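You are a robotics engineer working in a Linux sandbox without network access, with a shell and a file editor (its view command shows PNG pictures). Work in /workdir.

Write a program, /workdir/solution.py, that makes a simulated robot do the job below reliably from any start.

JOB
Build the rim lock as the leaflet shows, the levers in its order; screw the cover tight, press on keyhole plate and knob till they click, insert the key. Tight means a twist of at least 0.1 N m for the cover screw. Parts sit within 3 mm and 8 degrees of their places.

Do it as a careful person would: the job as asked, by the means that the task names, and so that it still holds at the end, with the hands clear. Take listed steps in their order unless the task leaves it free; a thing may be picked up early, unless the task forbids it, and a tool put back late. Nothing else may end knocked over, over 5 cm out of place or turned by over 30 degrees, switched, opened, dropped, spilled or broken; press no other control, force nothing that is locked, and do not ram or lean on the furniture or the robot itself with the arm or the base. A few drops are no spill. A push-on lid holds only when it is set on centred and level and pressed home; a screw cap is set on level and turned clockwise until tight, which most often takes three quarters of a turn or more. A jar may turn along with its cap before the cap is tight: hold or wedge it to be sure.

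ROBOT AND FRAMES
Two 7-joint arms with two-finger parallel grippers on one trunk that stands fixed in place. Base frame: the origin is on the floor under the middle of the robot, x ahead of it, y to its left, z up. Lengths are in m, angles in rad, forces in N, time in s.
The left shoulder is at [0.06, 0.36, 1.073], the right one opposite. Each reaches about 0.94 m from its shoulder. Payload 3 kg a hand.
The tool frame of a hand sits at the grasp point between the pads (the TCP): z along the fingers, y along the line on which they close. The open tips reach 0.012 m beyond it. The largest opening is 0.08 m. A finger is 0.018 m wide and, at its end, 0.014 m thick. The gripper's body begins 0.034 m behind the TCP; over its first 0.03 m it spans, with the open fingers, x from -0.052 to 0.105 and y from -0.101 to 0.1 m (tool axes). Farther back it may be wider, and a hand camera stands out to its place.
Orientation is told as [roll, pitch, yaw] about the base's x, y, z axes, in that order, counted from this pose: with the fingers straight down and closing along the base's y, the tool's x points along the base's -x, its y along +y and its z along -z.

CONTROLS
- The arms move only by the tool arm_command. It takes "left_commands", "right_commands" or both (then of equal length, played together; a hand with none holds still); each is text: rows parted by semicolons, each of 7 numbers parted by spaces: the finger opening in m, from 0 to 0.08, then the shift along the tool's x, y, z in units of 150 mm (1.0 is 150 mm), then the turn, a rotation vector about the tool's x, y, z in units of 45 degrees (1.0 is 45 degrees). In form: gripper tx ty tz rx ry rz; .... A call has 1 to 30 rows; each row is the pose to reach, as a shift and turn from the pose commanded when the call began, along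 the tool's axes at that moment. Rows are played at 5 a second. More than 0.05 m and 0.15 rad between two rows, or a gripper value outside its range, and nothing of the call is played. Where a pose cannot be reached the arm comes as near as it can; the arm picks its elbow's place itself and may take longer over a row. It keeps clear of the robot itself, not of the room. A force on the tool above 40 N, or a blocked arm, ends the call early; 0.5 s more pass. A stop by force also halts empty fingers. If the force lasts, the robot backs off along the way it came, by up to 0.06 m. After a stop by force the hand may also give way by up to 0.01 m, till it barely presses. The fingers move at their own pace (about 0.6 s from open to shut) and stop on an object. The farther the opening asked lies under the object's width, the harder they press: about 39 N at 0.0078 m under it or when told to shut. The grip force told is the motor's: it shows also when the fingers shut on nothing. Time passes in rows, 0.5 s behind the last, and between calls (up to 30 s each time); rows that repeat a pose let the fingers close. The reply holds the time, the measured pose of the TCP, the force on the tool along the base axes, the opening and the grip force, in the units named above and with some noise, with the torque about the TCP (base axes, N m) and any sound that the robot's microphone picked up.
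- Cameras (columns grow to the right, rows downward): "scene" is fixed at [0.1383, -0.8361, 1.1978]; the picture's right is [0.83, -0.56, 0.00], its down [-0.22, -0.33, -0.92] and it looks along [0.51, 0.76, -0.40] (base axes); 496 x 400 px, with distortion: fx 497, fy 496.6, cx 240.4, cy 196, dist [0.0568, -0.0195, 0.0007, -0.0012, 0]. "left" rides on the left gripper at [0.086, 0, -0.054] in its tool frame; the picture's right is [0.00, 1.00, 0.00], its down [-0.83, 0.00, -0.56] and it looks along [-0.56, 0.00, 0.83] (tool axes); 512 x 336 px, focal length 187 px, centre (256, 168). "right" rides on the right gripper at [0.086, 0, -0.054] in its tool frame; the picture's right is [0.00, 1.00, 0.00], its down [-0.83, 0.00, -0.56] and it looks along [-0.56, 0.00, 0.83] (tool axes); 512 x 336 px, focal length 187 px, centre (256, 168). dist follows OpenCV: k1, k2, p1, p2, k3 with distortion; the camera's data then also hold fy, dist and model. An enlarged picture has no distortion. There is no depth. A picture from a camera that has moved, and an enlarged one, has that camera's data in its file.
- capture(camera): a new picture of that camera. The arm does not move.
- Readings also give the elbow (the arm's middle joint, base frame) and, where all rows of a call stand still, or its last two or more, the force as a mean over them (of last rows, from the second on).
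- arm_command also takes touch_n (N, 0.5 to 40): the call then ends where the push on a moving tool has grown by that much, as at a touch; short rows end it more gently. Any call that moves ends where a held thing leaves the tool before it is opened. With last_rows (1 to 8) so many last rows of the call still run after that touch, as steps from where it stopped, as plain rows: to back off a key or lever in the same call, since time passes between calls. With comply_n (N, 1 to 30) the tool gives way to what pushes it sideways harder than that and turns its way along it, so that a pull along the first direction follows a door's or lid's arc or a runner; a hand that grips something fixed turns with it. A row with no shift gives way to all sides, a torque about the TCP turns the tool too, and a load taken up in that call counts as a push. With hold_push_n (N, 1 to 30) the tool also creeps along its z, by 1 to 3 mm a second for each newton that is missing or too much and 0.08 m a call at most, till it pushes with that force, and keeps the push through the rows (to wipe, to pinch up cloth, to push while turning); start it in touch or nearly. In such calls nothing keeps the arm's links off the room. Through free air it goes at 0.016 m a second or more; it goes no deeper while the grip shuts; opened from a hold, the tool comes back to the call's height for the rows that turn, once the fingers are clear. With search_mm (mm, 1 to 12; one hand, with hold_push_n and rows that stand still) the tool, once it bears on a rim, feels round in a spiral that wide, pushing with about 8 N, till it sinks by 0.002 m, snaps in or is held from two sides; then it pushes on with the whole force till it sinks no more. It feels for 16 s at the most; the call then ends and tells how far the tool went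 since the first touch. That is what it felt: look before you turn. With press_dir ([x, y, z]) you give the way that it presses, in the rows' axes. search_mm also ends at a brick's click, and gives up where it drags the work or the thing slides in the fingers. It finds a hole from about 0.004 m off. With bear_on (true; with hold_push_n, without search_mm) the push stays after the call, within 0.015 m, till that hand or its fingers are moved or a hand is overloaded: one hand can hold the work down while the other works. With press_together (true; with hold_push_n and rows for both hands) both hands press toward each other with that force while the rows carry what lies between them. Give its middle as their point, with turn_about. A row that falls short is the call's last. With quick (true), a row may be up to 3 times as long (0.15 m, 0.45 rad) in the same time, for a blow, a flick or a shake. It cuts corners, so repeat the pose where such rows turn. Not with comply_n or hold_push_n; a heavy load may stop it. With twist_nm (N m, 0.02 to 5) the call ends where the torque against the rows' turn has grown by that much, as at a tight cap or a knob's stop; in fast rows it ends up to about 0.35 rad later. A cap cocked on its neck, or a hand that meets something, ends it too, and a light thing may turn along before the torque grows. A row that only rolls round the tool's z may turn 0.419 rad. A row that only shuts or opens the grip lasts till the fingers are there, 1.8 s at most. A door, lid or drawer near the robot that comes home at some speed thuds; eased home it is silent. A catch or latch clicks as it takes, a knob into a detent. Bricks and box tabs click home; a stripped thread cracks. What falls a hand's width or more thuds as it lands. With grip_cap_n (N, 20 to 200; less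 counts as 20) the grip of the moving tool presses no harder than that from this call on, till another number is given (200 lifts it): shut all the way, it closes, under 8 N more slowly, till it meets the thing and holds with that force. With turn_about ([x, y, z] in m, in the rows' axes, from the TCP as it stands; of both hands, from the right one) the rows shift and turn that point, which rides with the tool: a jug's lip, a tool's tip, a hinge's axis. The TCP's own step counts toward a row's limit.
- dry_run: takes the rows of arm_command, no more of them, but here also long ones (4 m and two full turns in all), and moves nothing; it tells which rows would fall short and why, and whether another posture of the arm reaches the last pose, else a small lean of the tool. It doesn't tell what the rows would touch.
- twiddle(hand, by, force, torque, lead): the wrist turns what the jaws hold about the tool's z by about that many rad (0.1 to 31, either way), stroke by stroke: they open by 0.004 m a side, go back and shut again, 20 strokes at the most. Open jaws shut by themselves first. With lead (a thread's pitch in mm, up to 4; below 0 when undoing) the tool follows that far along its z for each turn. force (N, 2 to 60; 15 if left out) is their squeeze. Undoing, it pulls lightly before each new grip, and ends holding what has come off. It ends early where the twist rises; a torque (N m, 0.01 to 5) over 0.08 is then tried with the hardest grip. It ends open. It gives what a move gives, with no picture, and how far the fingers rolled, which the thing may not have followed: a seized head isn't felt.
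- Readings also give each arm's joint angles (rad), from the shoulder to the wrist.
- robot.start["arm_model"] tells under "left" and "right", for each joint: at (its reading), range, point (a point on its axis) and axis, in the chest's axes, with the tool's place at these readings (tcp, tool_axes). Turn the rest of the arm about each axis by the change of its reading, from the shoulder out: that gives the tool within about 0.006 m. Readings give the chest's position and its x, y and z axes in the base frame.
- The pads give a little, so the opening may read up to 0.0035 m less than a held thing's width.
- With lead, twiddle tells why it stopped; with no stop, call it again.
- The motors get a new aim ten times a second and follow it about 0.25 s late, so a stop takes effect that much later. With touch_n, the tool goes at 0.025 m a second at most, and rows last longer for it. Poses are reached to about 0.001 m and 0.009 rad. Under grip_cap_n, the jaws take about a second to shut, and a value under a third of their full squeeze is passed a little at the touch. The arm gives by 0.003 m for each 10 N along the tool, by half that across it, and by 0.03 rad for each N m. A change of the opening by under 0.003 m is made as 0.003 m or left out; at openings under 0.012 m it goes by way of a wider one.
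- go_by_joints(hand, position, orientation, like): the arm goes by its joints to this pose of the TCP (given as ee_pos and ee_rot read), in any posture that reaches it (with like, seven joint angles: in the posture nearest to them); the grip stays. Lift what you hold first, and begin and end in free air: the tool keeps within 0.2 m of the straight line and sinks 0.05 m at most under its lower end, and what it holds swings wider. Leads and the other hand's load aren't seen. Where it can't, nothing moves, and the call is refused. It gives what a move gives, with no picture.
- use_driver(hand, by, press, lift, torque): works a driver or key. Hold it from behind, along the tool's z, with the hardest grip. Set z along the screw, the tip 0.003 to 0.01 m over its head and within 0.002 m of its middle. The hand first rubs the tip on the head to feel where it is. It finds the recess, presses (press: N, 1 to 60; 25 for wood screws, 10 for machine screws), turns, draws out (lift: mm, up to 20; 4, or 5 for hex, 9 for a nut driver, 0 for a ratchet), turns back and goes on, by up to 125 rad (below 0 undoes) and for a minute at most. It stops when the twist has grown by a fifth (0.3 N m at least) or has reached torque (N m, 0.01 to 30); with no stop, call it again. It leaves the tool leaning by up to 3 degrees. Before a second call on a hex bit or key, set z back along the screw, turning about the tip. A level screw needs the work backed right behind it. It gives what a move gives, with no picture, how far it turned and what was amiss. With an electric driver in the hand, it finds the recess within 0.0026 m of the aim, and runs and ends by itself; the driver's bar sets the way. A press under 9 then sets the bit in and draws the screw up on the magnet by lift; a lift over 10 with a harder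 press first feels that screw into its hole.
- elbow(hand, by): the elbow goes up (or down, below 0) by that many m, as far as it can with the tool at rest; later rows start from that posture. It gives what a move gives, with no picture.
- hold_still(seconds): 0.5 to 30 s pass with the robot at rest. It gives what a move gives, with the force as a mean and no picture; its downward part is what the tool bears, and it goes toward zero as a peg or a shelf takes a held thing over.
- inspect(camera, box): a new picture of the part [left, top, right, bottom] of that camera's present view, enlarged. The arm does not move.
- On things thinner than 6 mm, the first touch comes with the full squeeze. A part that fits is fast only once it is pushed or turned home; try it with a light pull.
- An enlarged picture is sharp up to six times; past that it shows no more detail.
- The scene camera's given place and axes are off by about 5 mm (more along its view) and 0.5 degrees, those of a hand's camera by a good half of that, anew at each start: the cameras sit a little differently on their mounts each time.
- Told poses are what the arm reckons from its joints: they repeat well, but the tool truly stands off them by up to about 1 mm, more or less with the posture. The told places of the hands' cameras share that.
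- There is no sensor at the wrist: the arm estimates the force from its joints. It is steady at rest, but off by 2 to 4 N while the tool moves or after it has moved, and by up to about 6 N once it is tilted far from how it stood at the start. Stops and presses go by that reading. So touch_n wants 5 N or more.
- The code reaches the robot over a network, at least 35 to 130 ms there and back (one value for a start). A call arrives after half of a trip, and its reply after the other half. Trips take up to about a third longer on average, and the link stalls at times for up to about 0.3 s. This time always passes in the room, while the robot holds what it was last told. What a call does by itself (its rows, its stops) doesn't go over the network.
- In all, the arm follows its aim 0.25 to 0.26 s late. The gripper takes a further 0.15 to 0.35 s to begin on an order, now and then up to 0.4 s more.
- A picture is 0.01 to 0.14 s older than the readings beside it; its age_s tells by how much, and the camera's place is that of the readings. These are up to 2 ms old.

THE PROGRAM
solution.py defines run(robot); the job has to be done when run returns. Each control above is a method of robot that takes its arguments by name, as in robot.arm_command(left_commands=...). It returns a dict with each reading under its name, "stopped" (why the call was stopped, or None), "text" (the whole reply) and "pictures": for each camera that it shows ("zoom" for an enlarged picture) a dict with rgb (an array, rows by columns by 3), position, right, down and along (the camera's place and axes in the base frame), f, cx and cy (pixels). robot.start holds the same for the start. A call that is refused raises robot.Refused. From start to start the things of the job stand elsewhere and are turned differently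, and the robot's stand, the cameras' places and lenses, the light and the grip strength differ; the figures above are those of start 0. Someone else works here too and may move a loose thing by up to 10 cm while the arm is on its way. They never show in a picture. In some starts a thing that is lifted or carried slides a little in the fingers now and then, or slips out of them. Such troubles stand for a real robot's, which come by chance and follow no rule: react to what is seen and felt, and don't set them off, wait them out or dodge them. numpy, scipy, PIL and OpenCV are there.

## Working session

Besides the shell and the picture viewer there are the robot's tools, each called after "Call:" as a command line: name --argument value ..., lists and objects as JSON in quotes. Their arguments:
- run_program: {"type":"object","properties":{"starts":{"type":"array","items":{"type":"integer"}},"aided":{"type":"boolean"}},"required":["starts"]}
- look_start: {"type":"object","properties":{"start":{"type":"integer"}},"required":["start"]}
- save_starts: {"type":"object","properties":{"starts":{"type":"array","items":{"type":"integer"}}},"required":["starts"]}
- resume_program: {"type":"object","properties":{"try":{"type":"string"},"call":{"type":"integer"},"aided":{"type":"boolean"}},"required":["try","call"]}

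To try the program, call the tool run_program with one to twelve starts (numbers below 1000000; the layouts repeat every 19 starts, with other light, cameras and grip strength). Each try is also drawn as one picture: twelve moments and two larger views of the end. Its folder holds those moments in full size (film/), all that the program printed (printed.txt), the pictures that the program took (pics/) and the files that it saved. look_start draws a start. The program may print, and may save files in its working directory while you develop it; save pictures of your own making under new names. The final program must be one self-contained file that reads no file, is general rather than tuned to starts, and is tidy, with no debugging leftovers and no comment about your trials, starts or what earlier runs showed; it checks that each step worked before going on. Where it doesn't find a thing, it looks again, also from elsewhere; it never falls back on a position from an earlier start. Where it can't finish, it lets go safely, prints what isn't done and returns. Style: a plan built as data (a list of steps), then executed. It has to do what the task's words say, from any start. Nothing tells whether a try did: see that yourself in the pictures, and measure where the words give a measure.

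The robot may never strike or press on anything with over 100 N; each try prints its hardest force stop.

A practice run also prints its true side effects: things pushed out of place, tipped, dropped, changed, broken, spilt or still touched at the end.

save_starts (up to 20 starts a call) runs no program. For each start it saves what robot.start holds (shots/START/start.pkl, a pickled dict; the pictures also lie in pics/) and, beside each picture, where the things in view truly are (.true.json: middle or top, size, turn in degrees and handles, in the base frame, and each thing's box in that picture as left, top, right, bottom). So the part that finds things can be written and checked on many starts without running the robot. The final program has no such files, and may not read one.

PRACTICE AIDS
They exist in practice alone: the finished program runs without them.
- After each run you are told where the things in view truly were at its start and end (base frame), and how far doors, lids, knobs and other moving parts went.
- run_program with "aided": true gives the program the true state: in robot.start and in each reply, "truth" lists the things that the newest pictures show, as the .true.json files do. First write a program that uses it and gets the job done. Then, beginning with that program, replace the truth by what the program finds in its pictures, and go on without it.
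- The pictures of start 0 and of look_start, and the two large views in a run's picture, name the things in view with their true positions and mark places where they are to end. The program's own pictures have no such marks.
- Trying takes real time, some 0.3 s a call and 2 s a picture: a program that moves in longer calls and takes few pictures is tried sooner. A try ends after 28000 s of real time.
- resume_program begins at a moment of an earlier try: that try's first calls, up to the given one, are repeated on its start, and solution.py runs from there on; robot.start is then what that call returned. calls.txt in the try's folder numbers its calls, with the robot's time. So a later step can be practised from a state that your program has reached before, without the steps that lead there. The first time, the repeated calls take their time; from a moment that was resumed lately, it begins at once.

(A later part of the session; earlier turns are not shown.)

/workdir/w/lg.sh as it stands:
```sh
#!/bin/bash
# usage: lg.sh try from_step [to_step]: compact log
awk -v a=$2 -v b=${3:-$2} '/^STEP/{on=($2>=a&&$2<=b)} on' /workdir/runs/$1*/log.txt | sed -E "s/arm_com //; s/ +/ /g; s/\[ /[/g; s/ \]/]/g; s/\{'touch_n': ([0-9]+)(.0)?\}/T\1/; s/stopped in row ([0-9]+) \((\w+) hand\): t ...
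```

```bash
cd /workdir; cat src/f_lookout.py
```

```text
from e_bench import *

# ----------------------------------------------------------------------------
# Looking for things and measuring them
# ----------------------------------------------------------------------------

PAINTS = {"red": (1.0, 0.0, 0.0), "yellow": (1.0, 0.85, 0.0), "green": (0.0, 1.0, 0.2), "blue": (0.0, 0.25, 1.0)}
LEVERS = [f"{colour} lever" for colour in LEVER_COLOURS]
PAINTED = grid((6, 1), (7, 1)) + (16, 0, 3)


def colour_at(picture, points):
    pixels = picture.project(points)
    pixels = np.rint(pixels[picture.inside(pixels)]).astype(int)
    return np.median(picture.rgb[pixels[:, 1], pixels[:, 0]], axis=0) if len(pixels) else np.zeros(3)


def tint_of(colour):
    return (colour + 1) / (colour + 1).sum()


def name_paints(samples):
    """Which lever each of five colour samples shows, and whether that is clear."""
    samples = np.asarray(samples, float) + 1
    best = None
    for order in permutations(LEVER_COLOURS):
        tints = np.log(samples / samples[order.index("white")])
        tints -= tints.mean(1, keepdims=True)
        matches = [unit(tint) @ unit(PAINTS[colour] - np.mean(PAINTS[colour]))
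                   for tint, colour in zip(tints, order) if colour != "white"]
        if best is None or sum(matches) > sum(best[0]):
            best = matches, order
    return [f"{colour} lever" for colour in best[1]], min(best[0]) > 0.7


class Lookout:
    """Keeps the bench's poses true to what the hands' cameras see."""

    SIDES = {
        "left": ((570, 970, 0, 470), {"tray": 0, "bolt": 0, "latch": 0, "follower": 0, "rose": 8}),
        "right": ((570, 970, -580, 30), {"case": 3, "rack": 0, "cover": 0, "screwdriver": 0}),
    }
    FOUND, SEEN, SPOTTED, CLEAR, SURE = 0.42, 0.4, 0.5, 0.6, 0.75

    def __init__(self, bench, arms):
        self.bench, self.arms, self.tints = bench, arms, {}

    def screen(self, pictures, arm, *without):
        """Tells the pictures what stands in their way."""
        hands = [body for other in self.arms for body in fingers_at(other.pose, other.width)]
        hands += [(PALM, other.pose) for other in self.arms if other is not arm]
        for picture in pictures:
            picture.blockers = hands + self.bench.bodies("mat", "leaflet", *without)
        return pictures

    def overview(self, arm, area, zoom=3):
        region = at_height(rectangle(area[0] - 20, area[1] + 20, area[2] - 30, area[3] + 30), TABLE)
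        return arm.panorama(region, zoom)

    def survey(self, arm):
        """Notes what is still unknown on this arm's side; tells whether nothing is missing now."""
        area, heights = self.SIDES[arm.side]
        picture = self.overview(arm, area)
        for name, height in heights.items():
            if name not in self.bench.loose:
                fit = search(picture, KINDS[name], area, [TABLE + height])[0]
                if fit.score > self.FOUND:
                    self.bench.loose[name] = fit.pose
        wanted = list(heights)
        if "case" in self.bench.loose:
            self.bench.loose.setdefault("mat", lifted(self.bench.pose("case"), -3))
        if "rack" in heights and "rack" in self.bench.loose:
            for name, place in RACK_PLACES.items():
                self.bench.loose.setdefault(name, self.bench.pose("rack") @ place)
        if "tray" in heights:
            wanted += LEVERS
            if LEVERS[0] not in self.bench.loose:
                self.find_levers(picture, area)
        return all(name in self.bench.loose for name in wanted)

    def find_levers(self, picture, area):
        places = []
        for fit in search(picture, LEVER, area, [TABLE + 16], count=14):
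            middle = apply(fit.pose, LEVER.shape.middle)
            if fit.score > self.FOUND and all(
                    np.linalg.norm(middle - apply(other, LEVER.shape.middle)) > 25 for other in places):
                places.append(fit.pose)
        if len(places) >= len(LEVERS):
            samples = [colour_at(picture, apply(place, PAINTED)) for place in places[:len(LEVERS)]]
            names, clear = name_paints(samples)
            if clear:
                self.bench.loose.update(zip(names, places))
                self.tints.update(zip(names, map(tint_of, samples)))

    def read_leaflet(self, arm):
        """The levers in the leaflet's order, from the icons of its five lever panels; None if unclear."""
        shape, sheet = KINDS["leaflet"].shape, flat(945, -80, TABLE + 8.4)
        picture = arm.panorama(apply(sheet, shape.corners * (1, 1.7, 1.1)), 3)
        guesses = best_guesses([picture], shape, [sheet @ turn("z", yaw) for yaw in np.arange(-16, 17, 1.5)],
                               grid((80, 4), (200, 4)), 3, 6)
        fit = best_fit([picture], shape, guesses, [10, 10, 1, 0.3, 0.3, 5], reaches=(6, 4, 3, 2, 1.5, 1.5))
        paints = [apply(fit.pose @ LEANING, grid((1, 0.25), (1, 0.25)) + icon) for icon in LEVER_ICONS]
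        if fit.share < 0.7 or not picture.unblocked(np.vstack(paints), 3).all():
            return None
        self.bench.loose["leaflet"] = fit.pose
        names, clear = name_paints([colour_at(picture, paint) for paint in paints])
        return names if clear else None

    def is_itself(self, picture, name, place):
        """Tells a lever from the others by its paint."""
        if name not in LEVERS:
            return True
        paint = apply(place, PAINTED)
        paint = paint[picture.unblocked(paint)]
        tint = tint_of(colour_at(picture, paint))
        return not len(paint) or name == min(LEVERS, key=lambda lever: np.abs(self.tints[lever] - tint).sum())

    def at_rest(self, name, fit, way=(0, 0, 1)):
        """The fit set down on what is under it, if that is near."""
        place = self.bench.ground_of(name).settled(self.bench.kind(name).shape, fit.pose, way)
        return fit if place is None else Fit(place, fit.share, fit.count)

    def spot(self, pictures, name, area, likely=()):
        """The poses in which two views of an area show a thing, the clearest first.

        It may be in one of the `likely` poses, or anywhere else, also on other things or on its side.
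        """
        kind, ground = self.bench.kind(name), self.bench.ground_of(name)
        shape, heights = kind.shape, TABLE + np.array((2, 14, 28) if kind.grips else (2,))
        twins = [self.bench.pose(other) for other in (*self.bench.loose, *self.bench.built)
                 if other != name and KINDS[other] is kind and (other in self.bench.loose or name not in LEVERS)]
        starts = []
        for picture in pictures:
            picture.blockers = picture.blockers[:2]
            for rough in search(picture, kind, area, heights, kind.rests(), count=12):
                sight = picture.camera[:3, 3] - apply(rough.pose, shape.middle)
                rises = TABLE + np.arange(-3, 40, 1.5) - shape.bottom(rough.pose)
                starts.append((rough.pose, np.outer(rises / sight[2], sight), False))
        starts += [(place, grid((3, 1), (3, 1), (3, 1)), True) for place in likely]
        self.hide_behind_others(pictures, name)
        fits = []
        for start, shifts, is_likely in starts:
            fit = best_fit(pictures, shape, best_guesses(pictures, shape, [start], shifts, 1.5, 1), [5, 5, 5, 4, 4, 5],
                           reaches=(3, 2, 1.5, 1, 0.7, 0.6), frame=pose(shape.middle))
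            place = fit.pose if is_likely else ground.settled(shape, fit.pose)
            if (place is not None and fit.share > self.SPOTTED and self.is_itself(pictures[0], name, fit.pose)
                    and all(apart(place, twin) > 6 for twin in twins)):
                fits.append((fit.score + 0.05 * is_likely, place))
        places = []
        for _, place in sorted(fits, key=lambda row: -row[0]):
            if all(np.abs(apply(place, shape.corners) - apply(other, shape.corners)).max() > 5 for other in places):
                places.append(place)
        return places

    def hide_behind_others(self, pictures, name):
        for picture in pictures:
            picture.blockers = picture.blockers[:2] + self.bench.bodies("mat", "leaflet", name,
                                                                        *self.bench.load_of(name))

    def confirm(self, pictures, name, guess):
        """Fits a thing to close pictures from several sides."""
        self.hide_behind_others(pictures, name)
        return self.at_rest(name, self.follow(pictures, self.bench.kind(name), guess, [3, 3, 3, 5, 5, 5], 4, 6, 4))

    def follow(self, pictures, kind, guess, doubt, reach, swing, rise=0.0, tilts=0):
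        """Fits a thing near its guessed pose.

        It may be off by `reach` mm aside, `rise` mm in height, `swing` degrees of yaw and `tilts` steps of tilt.
        """
        if not kind.shows_yaw and tilt_of(guess) < 30:
            swing, doubt = 0, [*doubt[:5], 0.01]
        slack = float(np.clip(reach / 8, 0.5, 1.5))
        step = np.degrees(2 * slack / kind.shape.radius)
        middle = pose(apply(guess, kind.shape.middle))
        places = [middle @ turn("zxy", angles) @ inverse(middle) @ guess
                  for angles in grid((swing, step), (tilts, 1), (tilts, 1)) * (1, *2 * [min(2 * step, 12)])]
        shifts = grid((reach, slack), (reach, slack), (rise, slack))
        guesses = best_guesses(pictures, kind.shape, places, shifts, slack, 2 + tilts)
        frame = pose(kind.shape.middle) @ level_frame(guess)
        return best_fit(pictures, kind.shape, [guess, *guesses], doubt, favour=0.03 + kind.vague, frame=frame)

    def check(self, arm, name):
        """Measures a loose thing anew from close by."""
        guess, kind = self.bench.pose(name), self.bench.kind(name)
        picture = arm.look(apply(guess, kind.shape.corners), 8)
        pictures = self.screen([picture], arm, name)
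        fit = self.follow(pictures, kind, guess, [3, 3, 0.6, 0.4, 0.4, 4], 6, 6)
        if fit.share < self.SURE:
            askew = self.follow(pictures, kind, guess, [3, 3, 3, 6, 6, 4], 12, 12, 9, 2)
            if askew.share > max(fit.share + 0.12 + kind.vague, self.SPOTTED):
                sight = picture.camera[:3, 3] - apply(askew.pose, kind.shape.middle)
                fit = self.at_rest(name, askew, sight)
        if fit.share < self.SEEN or not self.is_itself(picture, name, fit.pose):
            raise Setback(f"the {name} is not where it was", name)
        if self.bench.carrier_of(name) == "rack" and name in RACK_PLACES:
            rack = self.bench.pose("rack")
            if apart(fit.pose, rack @ RACK_PLACES[name]) < 8:
                self.bench.put("rack", pose((fit.pose - rack @ RACK_PLACES[name])[:3, 3]) @ rack)
        self.bench.put(name, fit.pose)

    def view_lock(self, arms, points):
        """Each arm's picture of these points; the first arm tells where the lock is, the others follow it."""
        kind, views = self.bench.kind("case"), []
        for arm in arms:
            guess = self.bench.pose("case")
            pair = [arm.look(apply(guess, kind.shape.corners)), arm.look(points, 6)]
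            self.screen(pair, arm, "case", *(["cover"] if kind is CLOSED_CASE else []))
            fit = self.follow(pair, kind, guess, [3, 3, 1.5, 0.5, 0.5, 3], 5, 3)
            if fit.share > self.SEEN:
                if not views:
                    self.bench.put("case", fit.pose)
                pair[1].camera = self.bench.pose("case") @ inverse(fit.pose) @ pair[1].camera
                views.append((arm, pair[1]))
            elif not views:
                raise Setback("the lock is not where it was", "case")
        return views

    def screened(self, views, name):
        return [self.screen([picture], arm, name)[0] for arm, picture in views]

    def in_hand(self, views, name, tool, grasp):
        """Fits a held part, which may have slid or swung between the pads, or been gripped askew."""
        kind, pictures, best = KINDS[name], self.screened(views, name), None
        spin = 0.01 if not kind.shows_yaw else 4 if grasp.grip.round else 0.7
        step = np.degrees(1.6 / kind.shape.radius)
        for slide, swing, cock in ((6, 3 * step, 0), (12, 30, 0), (6, 15, 24)):
            places = [tool @ turn("yxz", angles) @ inverse(grasp.tool) for angles in grid((swing, step), (cock, 8))]
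            slides = grid((slide, 0.75), (cock / 8, 1), (slide, 0.75)) @ tool[:3, :3].T
            guesses = [tool @ inverse(grasp.tool), *best_guesses(pictures, kind.shape, places, slides, 0.75, 2)]
            fit = best_fit(pictures, kind.shape, guesses, [1.5, 0.4 + cock / 24, 1.5, 0.5 + cock / 8, 2, spin],
                           favour=0.06 + kind.vague, frame=grasp.tool)
            if best is None or fit.share > best.share + 0.1 + kind.vague:
                best = fit
            if best.share > self.CLEAR:
                break
        return best

    def in_lock(self, views, name, guess, play, rise=0.0):
        """Fits a part in the lock; it may stand about `play` mm off the guess, and lean a little."""
        doubt = [1.5, 1.5, play, 2 * play, 2 * play, 3 * play]
        return self.follow(self.screened(views, name), KINDS[name], guess, doubt, 2 + play, 3 * play, rise, int(play))
```

```bash
cd /workdir; ls runs | tail -30; for s in 47 40 36; do echo == $s; W=330 bash w/lg.sh 032_start$s 17 18 | grep -v "fit[0-9]" | head -50; done
```

```text
028_start0
029_start0
030_start20
030_start21
030_start22
030_start23
031_start24
031_start25
031_start26
031_start27
031_start28
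031_start29
031_start30
031_start31
031_start32
031_start33
031_start34
031_start35
032_start36
032_start37
032_start38
032_start39
032_start40
032_start41
032_start42
032_start43
032_start44
032_start45
032_start46
032_start47
== 47
STEP 17 tighten the first screw real 1987 cpu 108 {'arm_command': 1629, 'inspect': 212, 'capture': 4}
 #547 l r18 p=[580.9 430.8 929.6] w=79.8 F=[1. 0. -0.1] t=943
 #548 r r6 p=[698.6 -114.3 818.] w=11.4 F=[-0.2 -0.1 0.] t=945
 #549 r r1 p=[698.6 -114.3 818.1] w=19.2 F=[-0.3 -0.1 0.] t=946
 #550 r r6 T12 p=[698.9 -114.2 794.9] w=19.2 F=[-0.9 -0.7 -0.5] t=948 
 #551 r r11 T5 p=[698.6 -113.8 781.5] w=19.2 F=[-1.8 -2.2 0.3] t=951 TOUCH@11
 #552 r r3 p=[698.4 -113.9 783.9] w=19.2 F=[-1. -0.8 1.4] t=952 
 #553 hold_st r r1 {'seconds': 0.5} p=[698.1 -113.1 781.3] w=9.9 F=[-0.7 1.6 0.4] t=1018
 #554 r r1 p=[698.1 -113.1 781.3] w=15.9 F=[-0.4 0.9 0.3] t=1020
 #555 r r5 p=[697.6 -112.6 811.8] w=15.9 F=[-0.6 0.1 -1.6] t=1022 
 #556 l r18 p=[545.6 70.4 850.6] w=79.8 F=[0.7 1.8 0.6] t=1026 
 #561 l r17 p=[580.5 430.9 929.2] w=79.8 F=[1.2 0.2 0.] t=1032
 #562 r r20 p=[696.9 -112.8 811.5] w=15.9 F=[-1.3 0.8 -0.8] t=1037 
 #563 r r6 p=[696.8 -113. 811.6] w=15.9 F=[-0.2 -0.6 -0.5] t=1038
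 #564 r r1 p=[696.8 -113. 811.6] w=18.9 F=[-0.2 -0.7 -0.5] t=1040
 #565 r r5 T12 p=[696.9 -112.9 795.3] w=18.9 F=[-1.7 -0.8 -0.5] t=1041 
 #566 r r11 T5 p=[696.7 -113.1 781.3] w=18.9 F=[0.2 -1. 0.5] t=1044 TOUCH@11
 #567 r r3 p=[697. -112.5 781.9] w=18.9 F=[-0.5 -1.3 0.1] t=1045 
 #568 hold_st r r1 {'seconds': 0.5} p=[697.2 -113.3 781.6] w=16.5 F=[-0.9 -0.2 0.] t=1103
 #569 r r5 p=[697.2 -113.2 811.5] w=16.5 F=[-0.6 -1.1 -0.5] t=1105 
 #570 l r18 p=[543.7 71.6 850.2] w=79.8 F=[1.3 2.4 0.2] t=1109 
 #575 l r17 p=[580.6 431.2 929.4] w=79.8 F=[1.2 0.4 0.7] t=1115
 #576 r r17 p=[695.8 -113.1 811.7] w=16.5 F=[0.2 0.1 -0.1] t=1119
 #577 r r1 p=[695.8 -113.1 811.7] w=19.5 F=[0.2 0.2 -0.1] t=1120
 #578 r r5 T12 p=[695.5 -113. 795.2] w=19.5 F=[-0.7 0. 1.4] t=1122 
 #579 r r11 T5 p=[695.7 -113.1 781.5] w=19.5 F=[-0.7 -0.9 1.2] t=1125 TOUCH@11
 #580 r r3 p=[696.8 -113.3 781.9] w=19.5 F=[-1.6 0.4 0.] t=1126 
 #581 r r3 p=[695.4 -113.2 782.2] w=19.5 F=[-1.7 -0.1 -0.2] t=1127 
 #582 r r3 p=[695.6 -113.3 782.4] w=19.5 F=[-1.3 0.1 -0.3] t=1129 
 #583 twiddle r r1 {'hand': 'right', 'by': 30.787608005179976, 'force': 60, 'torque': 0.2, 'lead': 0.05} p=[696.6 -113.3 782.3] w=15.9 F=[-0.7 -1.2 -0.8] t=1157 fingers rolled: 4.835 | strokes: 4 | stopped: the twist at the wrist rose to the torque asked for
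 stopped= the twist at the wrist rose to the torque asked for ['stopped', 'text', 't', 'chest position', 'chest axes', 'fingers rolled', 'strokes', 'truth', 'pictures'] [0.06, -0.2, 0.1]
 #584 r r1 p=[696.6 -113.3 782.3] w=15.9 F=[-0.7 -1.3 -0.8] t=1158
 #585 r r5 p=[696.2 -113.4 812.] w=15.9 F=[-0.9 -0.4 -2.1] t=1160 
 #586 l r18 p=[542.3 71.7 851.9] w=79.8 F=[2.4 2.7 2.6] t=1164 
 #591 l r18 p=[581. 430.5 929.5] w=79.8 F=[1. 0.7 1.3] t=1171
 #592 r r12 p=[695.4 -113.4 812.7] w=15.9 F=[-1. 0.8 -0.1] t=1174
 #593 r r1 p=[695.3 -113.4 812.7] w=18.9 F=[-1.4 0.9 -0.2] t=1175
 #594 r r5 T12 p=[695.2 -113.6 794.9] w=18.9 F=[-0.7 -0.6 0.9] t=1177 
 #595 r r11 T5 p=[695.6 -113.8 781.3] w=18.9 F=[-0.5 -0.4 0.9] t=1179 TOUCH@11
 #596 r r3 p=[695.6 -113.6 781.6] w=18.9 F=[-0.7 1.8 0.5] t=1181 
 #597 twiddle r r1 {'hand': 'right', 'by': 30.787608005179976, 'force': 60, 'torque': 0.2, 'lead': 0.05} p=[696.4 -112.4 782.3] w=15.9 F=[-1. 0.6 -0.7] t=1197 fingers rolled: 0.855 | strokes: 2 | stopped: the twist at the wrist rose to the torque asked for
 stopped= the twist at the wrist rose to the torque asked for ['stopped', 'text', 't', 'chest position', 'chest axes', 'fingers rolled', 'strokes', 'truth', 'pictures'] [-0.27, -0.13, 0.1]
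 #598 r r1 p=[696.4 -112.4 782.3] w=15.9 F=[-1.1 0.7 -0.8] t=1198
 #599 r r5 p=[696.4 -112.5 812.7] w=15.9 F=[-0.7 -1.3 -1.3] t=1199 
 #600 l r18 p=[542.1 70.1 852.6] w=79.8 F=[2.1 2.8 0.2] t=1204 
STEP 18 fit the second screw real 3443 cpu 117 {'arm_command': 1794, 'inspect': 230, 'capture': 4, 'hold_still': 24, 'twiddle': 268}
 #605 l r18 p=[580.8 430.5 929.9] w=79.8 F=[0.3 0.4 -0.7] t=1210
 #606 r r9 p=[601.4 -218. 850.6] w=15.9 F=[-1.1 0.4 1.6] t=1213
 #607 r r1 p=[601.4 -217.9 850.6] w=30.0 F=[-1.1 0.4 1.5] t=1214
 #608 r r11 T12 p=[601.4 -217.9 801.7] w=30.0 F=[-1.5 -0.1 -0.9] t=1217 
== 40
STEP 17 tighten the first screw real 1871 cpu 134 {'arm_command': 1494, 'inspect': 200, 'capture': 9}
 #532 l r18 p=[578.2 430.1 930.2] w=80.0 F=[2. -0.3 2.8] t=892
 #533 r r6 p=[728.2 -155.5 817.] w=11.5 F=[0.2 0.9 -0.2] t=894
 #534 r r1 p=[728.1 -155.5 817.1] w=18.6 F=[0.2 0.9 -0.2] t=895
 #535 r r6 T12 p=[728.1 -155.5 794.9] w=18.6 F=[0.3 0. 1.2] t=896
 #536 r r11 T5 p=[727.7 -155.5 781.7] w=18.6 F=[0. 0.8 2.1] t=899 TOUCH@10
 #537 r r3 p=[728.3 -155.8 783.6] w=18.6 F=[0.5 0.9 1.3] t=900
 #538 r r3 p=[728.2 -156.1 785.] w=18.6 F=[0.2 1.5 1.] t=901
 #539 twiddle r r1 {'hand': 'right', 'by': 30.787608005179976, 'force': 60, 'torque': 0.2, 'lead': 0.05} p=[727.9 -156.5 783.1] w=17.4 F=[-0.3 1.1 -0.6] t=967 fingers rolled: 18.151 | strokes: 7
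 stopped= None ['stopped', 'text', 't', 'chest position', 'chest axes', 'stops so far', 'fingers rolled', 'strokes', 'truth', 'pictures'] [-0.01, -0.09, 0.09]
 #540 r r5 p=[728.2 -156.5 812.7] w=17.4 F=[0.3 0.6 -0.9] t=969
 #541 l r18 p=[571.8 27.7 852.] w=80.0 F=[-0.3 0.5 0.2] t=973
 #546 l r17 p=[578.2 430.2 930.4] w=80.0 F=[-1.7 0.6 -0.7] t=979
 #547 r r20 p=[727.5 -155.7 813.3] w=17.4 F=[0.6 1.4 -0.5] t=984
 #548 r r6 p=[727.4 -155.8 812.8] w=17.4 F=[0.4 0.9 0.2] t=985
 #549 r r1 p=[727.4 -155.9 812.8] w=17.4 F=[0.4 0.9 0.] t=986
 #550 r r5 T12 p=[727. -155.8 794.8] w=17.4 F=[0.2 0.1 1.1] t=988
 #551 r r11 T5 p=[727.1 -155.9 781.4] w=17.4 F=[-1.1 -0.1 0.9] t=990 TOUCH@11
 #552 r r3 p=[727.4 -156.5 781.9] w=17.4 F=[-0.7 1.1 0.] t=991
 #553 hold_st r r1 {'seconds': 0.5} p=[725.9 -156. 781.6] w=9.6 F=[-1.1 0. 1.6] t=1057
 #554 r r1 p=[725.9 -156. 781.6] w=16.4 F=[0. -0.1 0.4] t=1058
 #555 r r5 p=[726.3 -156.2 811.3] w=16.4 F=[0.4 1.3 -0.1] t=1060
 #556 l r18 p=[569.8 27.8 853.2] w=80.0 F=[0.8 0.3 -1.] t=1064
 #561 l r18 p=[578.3 430. 930.6] w=80.0 F=[2.2 0.1 0.4] t=1070
 #562 r r20 p=[726. -156. 811.6] w=16.4 F=[0.5 -0.2 -0.2] t=1075
 #563 r r4 p=[725.7 -156.7 811.7] w=16.4 F=[1.1 0.6 0.1] t=1076
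 #564 r r1 p=[725.7 -156.7 811.7] w=19.5 F=[1.2 0.6 0.1] t=1077
 #565 r r5 T12 p=[725.9 -156.3 795.] w=19.5 F=[0.3 0.7 1.8] t=1079
 #566 r r11 T5 p=[725.3 -156.5 781.6] w=19.5 F=[0.3 0.1 1.9] t=1082 TOUCH@11
 #567 r r3 p=[726.1 -156.3 782.4] w=19.5 F=[-0.6 0.6 0.2] t=1083
 #568 r r3 p=[725.7 -156.5 782.6] w=19.5 F=[-0.2 -0.1 0.7] t=1084
 #569 twiddle r r1 {'hand': 'right', 'by': 30.787608005179976, 'force': 60, 'torque': 0.2, 'lead': 0.05} p=[725.6 -155.8 782.9] w=17.0 F=[0.8 0.4 1.] t=1153 fingers rolled: 11.938 | strokes: 7 | stopped: the twist at the wrist rose to the torque asked for
 stopped= the twist at the wrist rose to the torque asked for ['stopped', 'text', 't', 'chest position', 'chest axes', 'stops so far', 'fingers rolled', 'strokes', 'truth', 'pictures'] [-0.06, 0.11, 0.06]
 #570 r r5 p=[725.4 -155.8 812.9] w=17.0 F=[0.3 0.6 -1.] t=1154
 #571 l r18 p=[568.2 26.8 854.3] w=80.0 F=[0.6 -1.7 1.] t=1159
 #576 l r17 p=[578.2 430.3 930.2] w=80.0 F=[1.7 -0.8 -1.4] t=1164
 #577 r r6 p=[725.3 -155.9 813.3] w=17.0 F=[0.7 0.3 -0.5] t=1166
 #578 r r1 p=[725.3 -155.9 813.3] w=19.8 F=[0.7 0.4 -0.6] t=1168
 #579 r r5 T12 p=[725.5 -156.1 795.7] w=19.8 F=[0.5 -0.5 -0.1] t=1169
 #580 r r11 T5 p=[725.3 -156.3 781.6] w=19.8 F=[-0.4 0.9 0.6] t=1172 TOUCH@11
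 #581 r r3 p=[725.1 -156.5 782.1] w=19.8 F=[0.7 -0.2 0.3] t=1173
 #582 twiddle r r1 {'hand': 'right', 'by': 30.787608005179976, 'force': 60, 'torque': 0.2, 'lead': 0.05} p=[725.2 -156.4 782.5] w=17.0 F=[1.3 0.8 0.3] t=1243 fingers rolled: 11.083 | strokes: 8 | stopped: the twist at the wrist rose to the torque asked for
 stopped= the twist at the wrist rose to the torque asked for ['stopped', 'text', 't', 'chest position', 'chest axes', 'stops so far', 'fingers rolled', 'strokes', 'truth', 'pictures'] [0.08, 0.19, -0.08]
 #583 r r5 p=[725.3 -156.5 812.1] w=17.0 F=[0. 0.4 -0.8] t=1245
 #584 l r18 p=[568.7 27.1 855.1] w=80.0 F=[1.2 0.5 -0.1] t=1249
STEP 18 fit the second screw real 3669 cpu 143 {'arm_command': 1649, 'inspect': 215, 'capture': 9, 'twiddle': 1121, 'hold_still': 12}
 #589 l r18 p=[578.7 430.2 930.2] w=80.0 F=[0.3 -1. -2.] t=1255
 #590 r r20 p=[642.6 -222.8 849.7] w=17.0 F=[1.1 1.2 0.2] t=1260
 #591 r r10 p=[610.6 -248.6 849.9] w=17.0 F=[1.7 0.1 -1.2] t=1262
 #592 r r1 p=[610.7 -248.6 849.9] w=29.8 F=[1.7 0.1 -1.1] t=1263
== 36
STEP 17 tighten the first screw real 1868 cpu 106 {'arm_command': 1478, 'inspect': 227, 'capture': 10}
 #580 l r18 p=[580.7 430.3 931.5] w=80.1 F=[-0.9 -0.1 -2.7] t=923
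 #581 r r6 p=[709. -149.2 817.] w=11.7 F=[-0.9 0.1 0.7] t=925
 #582 r r1 p=[709. -149.2 817.] w=18.7 F=[-0.9 0. 0.7] t=926
 #583 r r6 T12 p=[708.8 -148.9 795.8] w=18.7 F=[-2.7 1.3 -0.6] t=928
 #584 r r11 T5 p=[709.2 -149.4 781.5] w=18.7 F=[-1.7 0.4 -0.8] t=931 TOUCH@11
 #585 r r3 p=[709.5 -148.6 784.2] w=18.7 F=[-1.8 1.3 -2.5] t=932
 #586 r r3 p=[709.1 -148.9 784.] w=18.7 F=[-2.1 -0.5 -1.8] t=933
 #587 hold_st r r1 {'seconds': 0.5} p=[708.3 -150.3 781.6] w=9.9 F=[-1.3 -0.6 -0.8] t=999
 #588 r r1 p=[708.3 -150.2 781.6] w=15.9 F=[-1.1 -0.7 -0.9] t=1000
 #589 r r5 p=[708.4 -149.9 811.5] w=15.9 F=[-0.8 -0.4 -0.3] t=1002
 #590 l r18 p=[554.4 35. 850.2] w=80.1 F=[0. 1. -1.4] t=1006
 #595 l r17 p=[580.8 430. 931.4] w=80.1 F=[0.1 -0.4 -1.8] t=1012
 #596 r r20 p=[708.2 -150. 811.3] w=15.9 F=[-1.8 1.6 -1.1] t=1016
 #597 r r4 p=[708.4 -149.9 811.5] w=15.9 F=[-2. 0.1 -1.3] t=1018
 #598 r r1 p=[708.4 -149.9 811.5] w=18.7 F=[-2. 0.1 -1.2] t=1019
 #599 r r5 T12 p=[708.4 -149.9 796.2] w=18.7 F=[-2.1 1.1 -1.1] t=1021
 #600 r r11 T5 p=[708.9 -149.7 781.4] w=18.7 F=[-1.3 -0.9 -0.4] t=1024 TOUCH@11
 #601 r r3 p=[708.8 -150.2 782.7] w=18.7 F=[-1.3 -0.2 -1.7] t=1025
 #602 twiddle r r1 {'hand': 'right', 'by': 30.787608005179976, 'force': 60, 'torque': 0.2, 'lead': 0.05} p=[708.6 -149.5 781.6] w=17.7 F=[-1.6 -0.3 -1.1] t=1091 fingers rolled: 18.326 | strokes: 7
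 stopped= None ['stopped', 'text', 't', 'chest position', 'chest axes', 'stops so far', 'fingers rolled', 'strokes', 'truth', 'pictures'] [0.01, -0.06, -0.11]
 #603 r r5 p=[707.7 -149.3 811.4] w=17.7 F=[-2.3 -0.4 -1.2] t=1092
 #604 l r18 p=[551.2 33.9 851.1] w=80.1 F=[0.8 -0.6 -2.] t=1097
 #609 l r18 p=[580.3 430.2 931.6] w=80.1 F=[1.4 -1.3 -1.7] t=1103
 #610 r r20 p=[707.7 -150.3 811.5] w=17.7 F=[-0.9 0. -1.5] t=1108
 #611 r r7 p=[707.4 -150.4 811.5] w=17.7 F=[-1.4 -0.4 -0.9] t=1110
 #612 r r1 p=[707.4 -150.4 811.5] w=17.7 F=[-1.4 -0.4 -0.8] t=1110
 #613 r r5 T12 p=[707.1 -150.6 795.8] w=17.7 F=[-2.6 0.2 0.8] t=1112
 #614 r r11 T5 p=[707.5 -150.6 781.6] w=17.7 F=[-1.7 -0.7 0.5] t=1115 TOUCH@11
 #615 r r3 p=[707.6 -149.8 782.3] w=17.7 F=[-1.5 0.1 -0.7] t=1116
 #616 r r3 p=[707.6 -150.3 782.4] w=17.7 F=[-1.7 0. -0.8] t=1117
 #617 twiddle r r1 {'hand': 'right', 'by': 30.787608005179976, 'force': 60, 'torque': 0.2, 'lead': 0.05} p=[707.2 -150.6 782.5] w=17.2 F=[-1.4 0.2 0.2] t=1178 fingers rolled: 15.184 | strokes: 6
 stopped= None ['stopped', 'text', 't', 'chest position', 'chest axes', 'stops so far', 'fingers rolled', 'strokes', 'truth', 'pictures'] [0.27, -0.07, -0.08]
 #618 r r5 p=[707.5 -150.2 812.2] w=17.2 F=[-1.6 0. -0.1] t=1179
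 #619 l r18 p=[550.2 33.9 849.8] w=80.1 F=[0.9 -0.2 -3.] t=1183
 #624 l r17 p=[579.9 429.7 931.4] w=80.1 F=[-0.5 0.9 -0.9] t=1189
 #625 r r20 p=[707.7 -150. 812.6] w=17.2 F=[-0.8 1. -0.7] t=1194
 #626 r r7 p=[707.5 -149.6 812.2] w=17.2 F=[-2. 0.2 -0.6] t=1196
 #627 r r1 p=[707.4 -149.6 812.2] w=20.3 F=[-2.1 0.2 -0.7] t=1197
 #628 r r5 T12 p=[707.5 -149.6 795.8] w=20.3 F=[-1.7 -1. 0.7] t=1199
 #629 r r11 T5 p=[707.8 -149.8 781.6] w=20.3 F=[-3.3 -1.2 3.8] t=1202
 #630 r r3 p=[707.8 -149.9 783.] w=20.3 F=[-1.9 -0.8 -0.8] t=1203
 #631 r r3 p=[706.8 -149.6 782.3] w=20.3 F=[-2.3 -0.1 -0.8] t=1204
 #632 r r3 p=[707.5 -149.8 782.2] w=20.3 F=[-2.5 -0.1 -1.2] t=1205
 #633 twiddle r r1 {'hand': 'right', 'by': 30.787608005179976, 'force': 60, 'torque': 0.2, 'lead': 0.05} p=[707.6 -151.5 782.8] w=17.2 F=[-1.8 -0.4 -1.1] t=1275 fingers rolled: 18.326 | strokes: 7
 stopped= None ['stopped', 'text', 't', 'chest position', 'chest axes', 'stops so far', 'fingers rolled', 'strokes', 'truth', 'pictures'] [0.17, -0.08, -0.19]
 #634 r r5 p=[707.6 -151.7 812.4] w=17.2 F=[-1.6 0.5 -1.5] t=1277
 #635 l r18 p=[548.5 34.4 849.8] w=80.1 F=[0.3 0.8 -1.4] t=1281
 #640 l r17 p=[579.8 430. 931.7] w=80.1 F=[2.8 -1.7 -1.9] t=1287
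 #641 r r20 p=[707. -149.6 812.9] w=17.2 F=[-1.4 1. -1.7] t=1292
```

```bash
cd /workdir; ls runs/032_start47 | grep -v "^fit\|^state"; sed -n 545,600p runs/032_start47/calls.txt | cut -c1-250; cat runs/032_start47/printed.txt | tail -30
```

```text
calls.txt
film
film.png
log.txt
pics
printed.txt
solution.py
545 937.9 s inspect
546 938.0 s inspect
547 943.3 s arm_command
548 945.1 s arm_command
549 946.3 s arm_command
550 948.1 s arm_command
551 950.8 s arm_command
552 952.0 s arm_command
553 1018.3 s hold_still
554 1020.0 s arm_command
555 1021.6 s arm_command
556 1025.9 s arm_command
557 1026.0 s inspect
558 1026.1 s inspect
559 1026.9 s inspect
560 1027.0 s inspect
561 1032.0 s arm_command
562 1036.6 s arm_command
563 1038.5 s arm_command
564 1039.8 s arm_command
565 1041.4 s arm_command
566 1044.2 s arm_command
567 1045.4 s arm_command
568 1103.0 s hold_still
569 1104.6 s arm_command
570 1108.9 s arm_command
571 1109.0 s inspect
572 1109.1 s inspect
573 1110.0 s inspect
574 1110.2 s inspect
575 1115.2 s arm_command
576 1119.2 s arm_command
577 1120.5 s arm_command
578 1122.1 s arm_command
579 1125.0 s arm_command
580 1126.2 s arm_command
581 1127.4 s arm_command
582 1128.7 s arm_command
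583 1157.3 s twiddle
584 1158.1 s arm_command
585 1159.8 s arm_command
586 1164.0 s arm_command
587 1164.1 s inspect
588 1164.2 s inspect
589 1165.1 s inspect
590 1165.2 s inspect
591 1170.6 s arm_command
592 1173.6 s arm_command
593 1175.0 s arm_command
594 1176.6 s arm_command
595 1179.4 s arm_command
596 1180.6 s arm_command
597 1196.8 s twiddle
598 1197.6 s arm_command
599 1199.2 s arm_command
600 1203.5 s arm_command
CRASH 1056, in look
    return self.picture(self.enlarged(self.window(around)))
                        ~~~~~~~~~~~~~^^^^^^^^^^^^^^^^^^^^^
  File "solution.py", line 1041, in enlarged
    reply = self.robot.inspect(camera=self.side, box=[int(v) for v in (*corner, *(corner + size))])
  File "solution.py", line 2178, in g
    if time.time()-T0>CAP[0]: CAP[0]=1e9; raise TimeoutError('real time cap')
                                          ^^^^^^^^^^^^^^^^^^^^^^^^^^^^^^^^^^^
TimeoutError: real time cap

FAILED 21
end 22:35 4810 s
```

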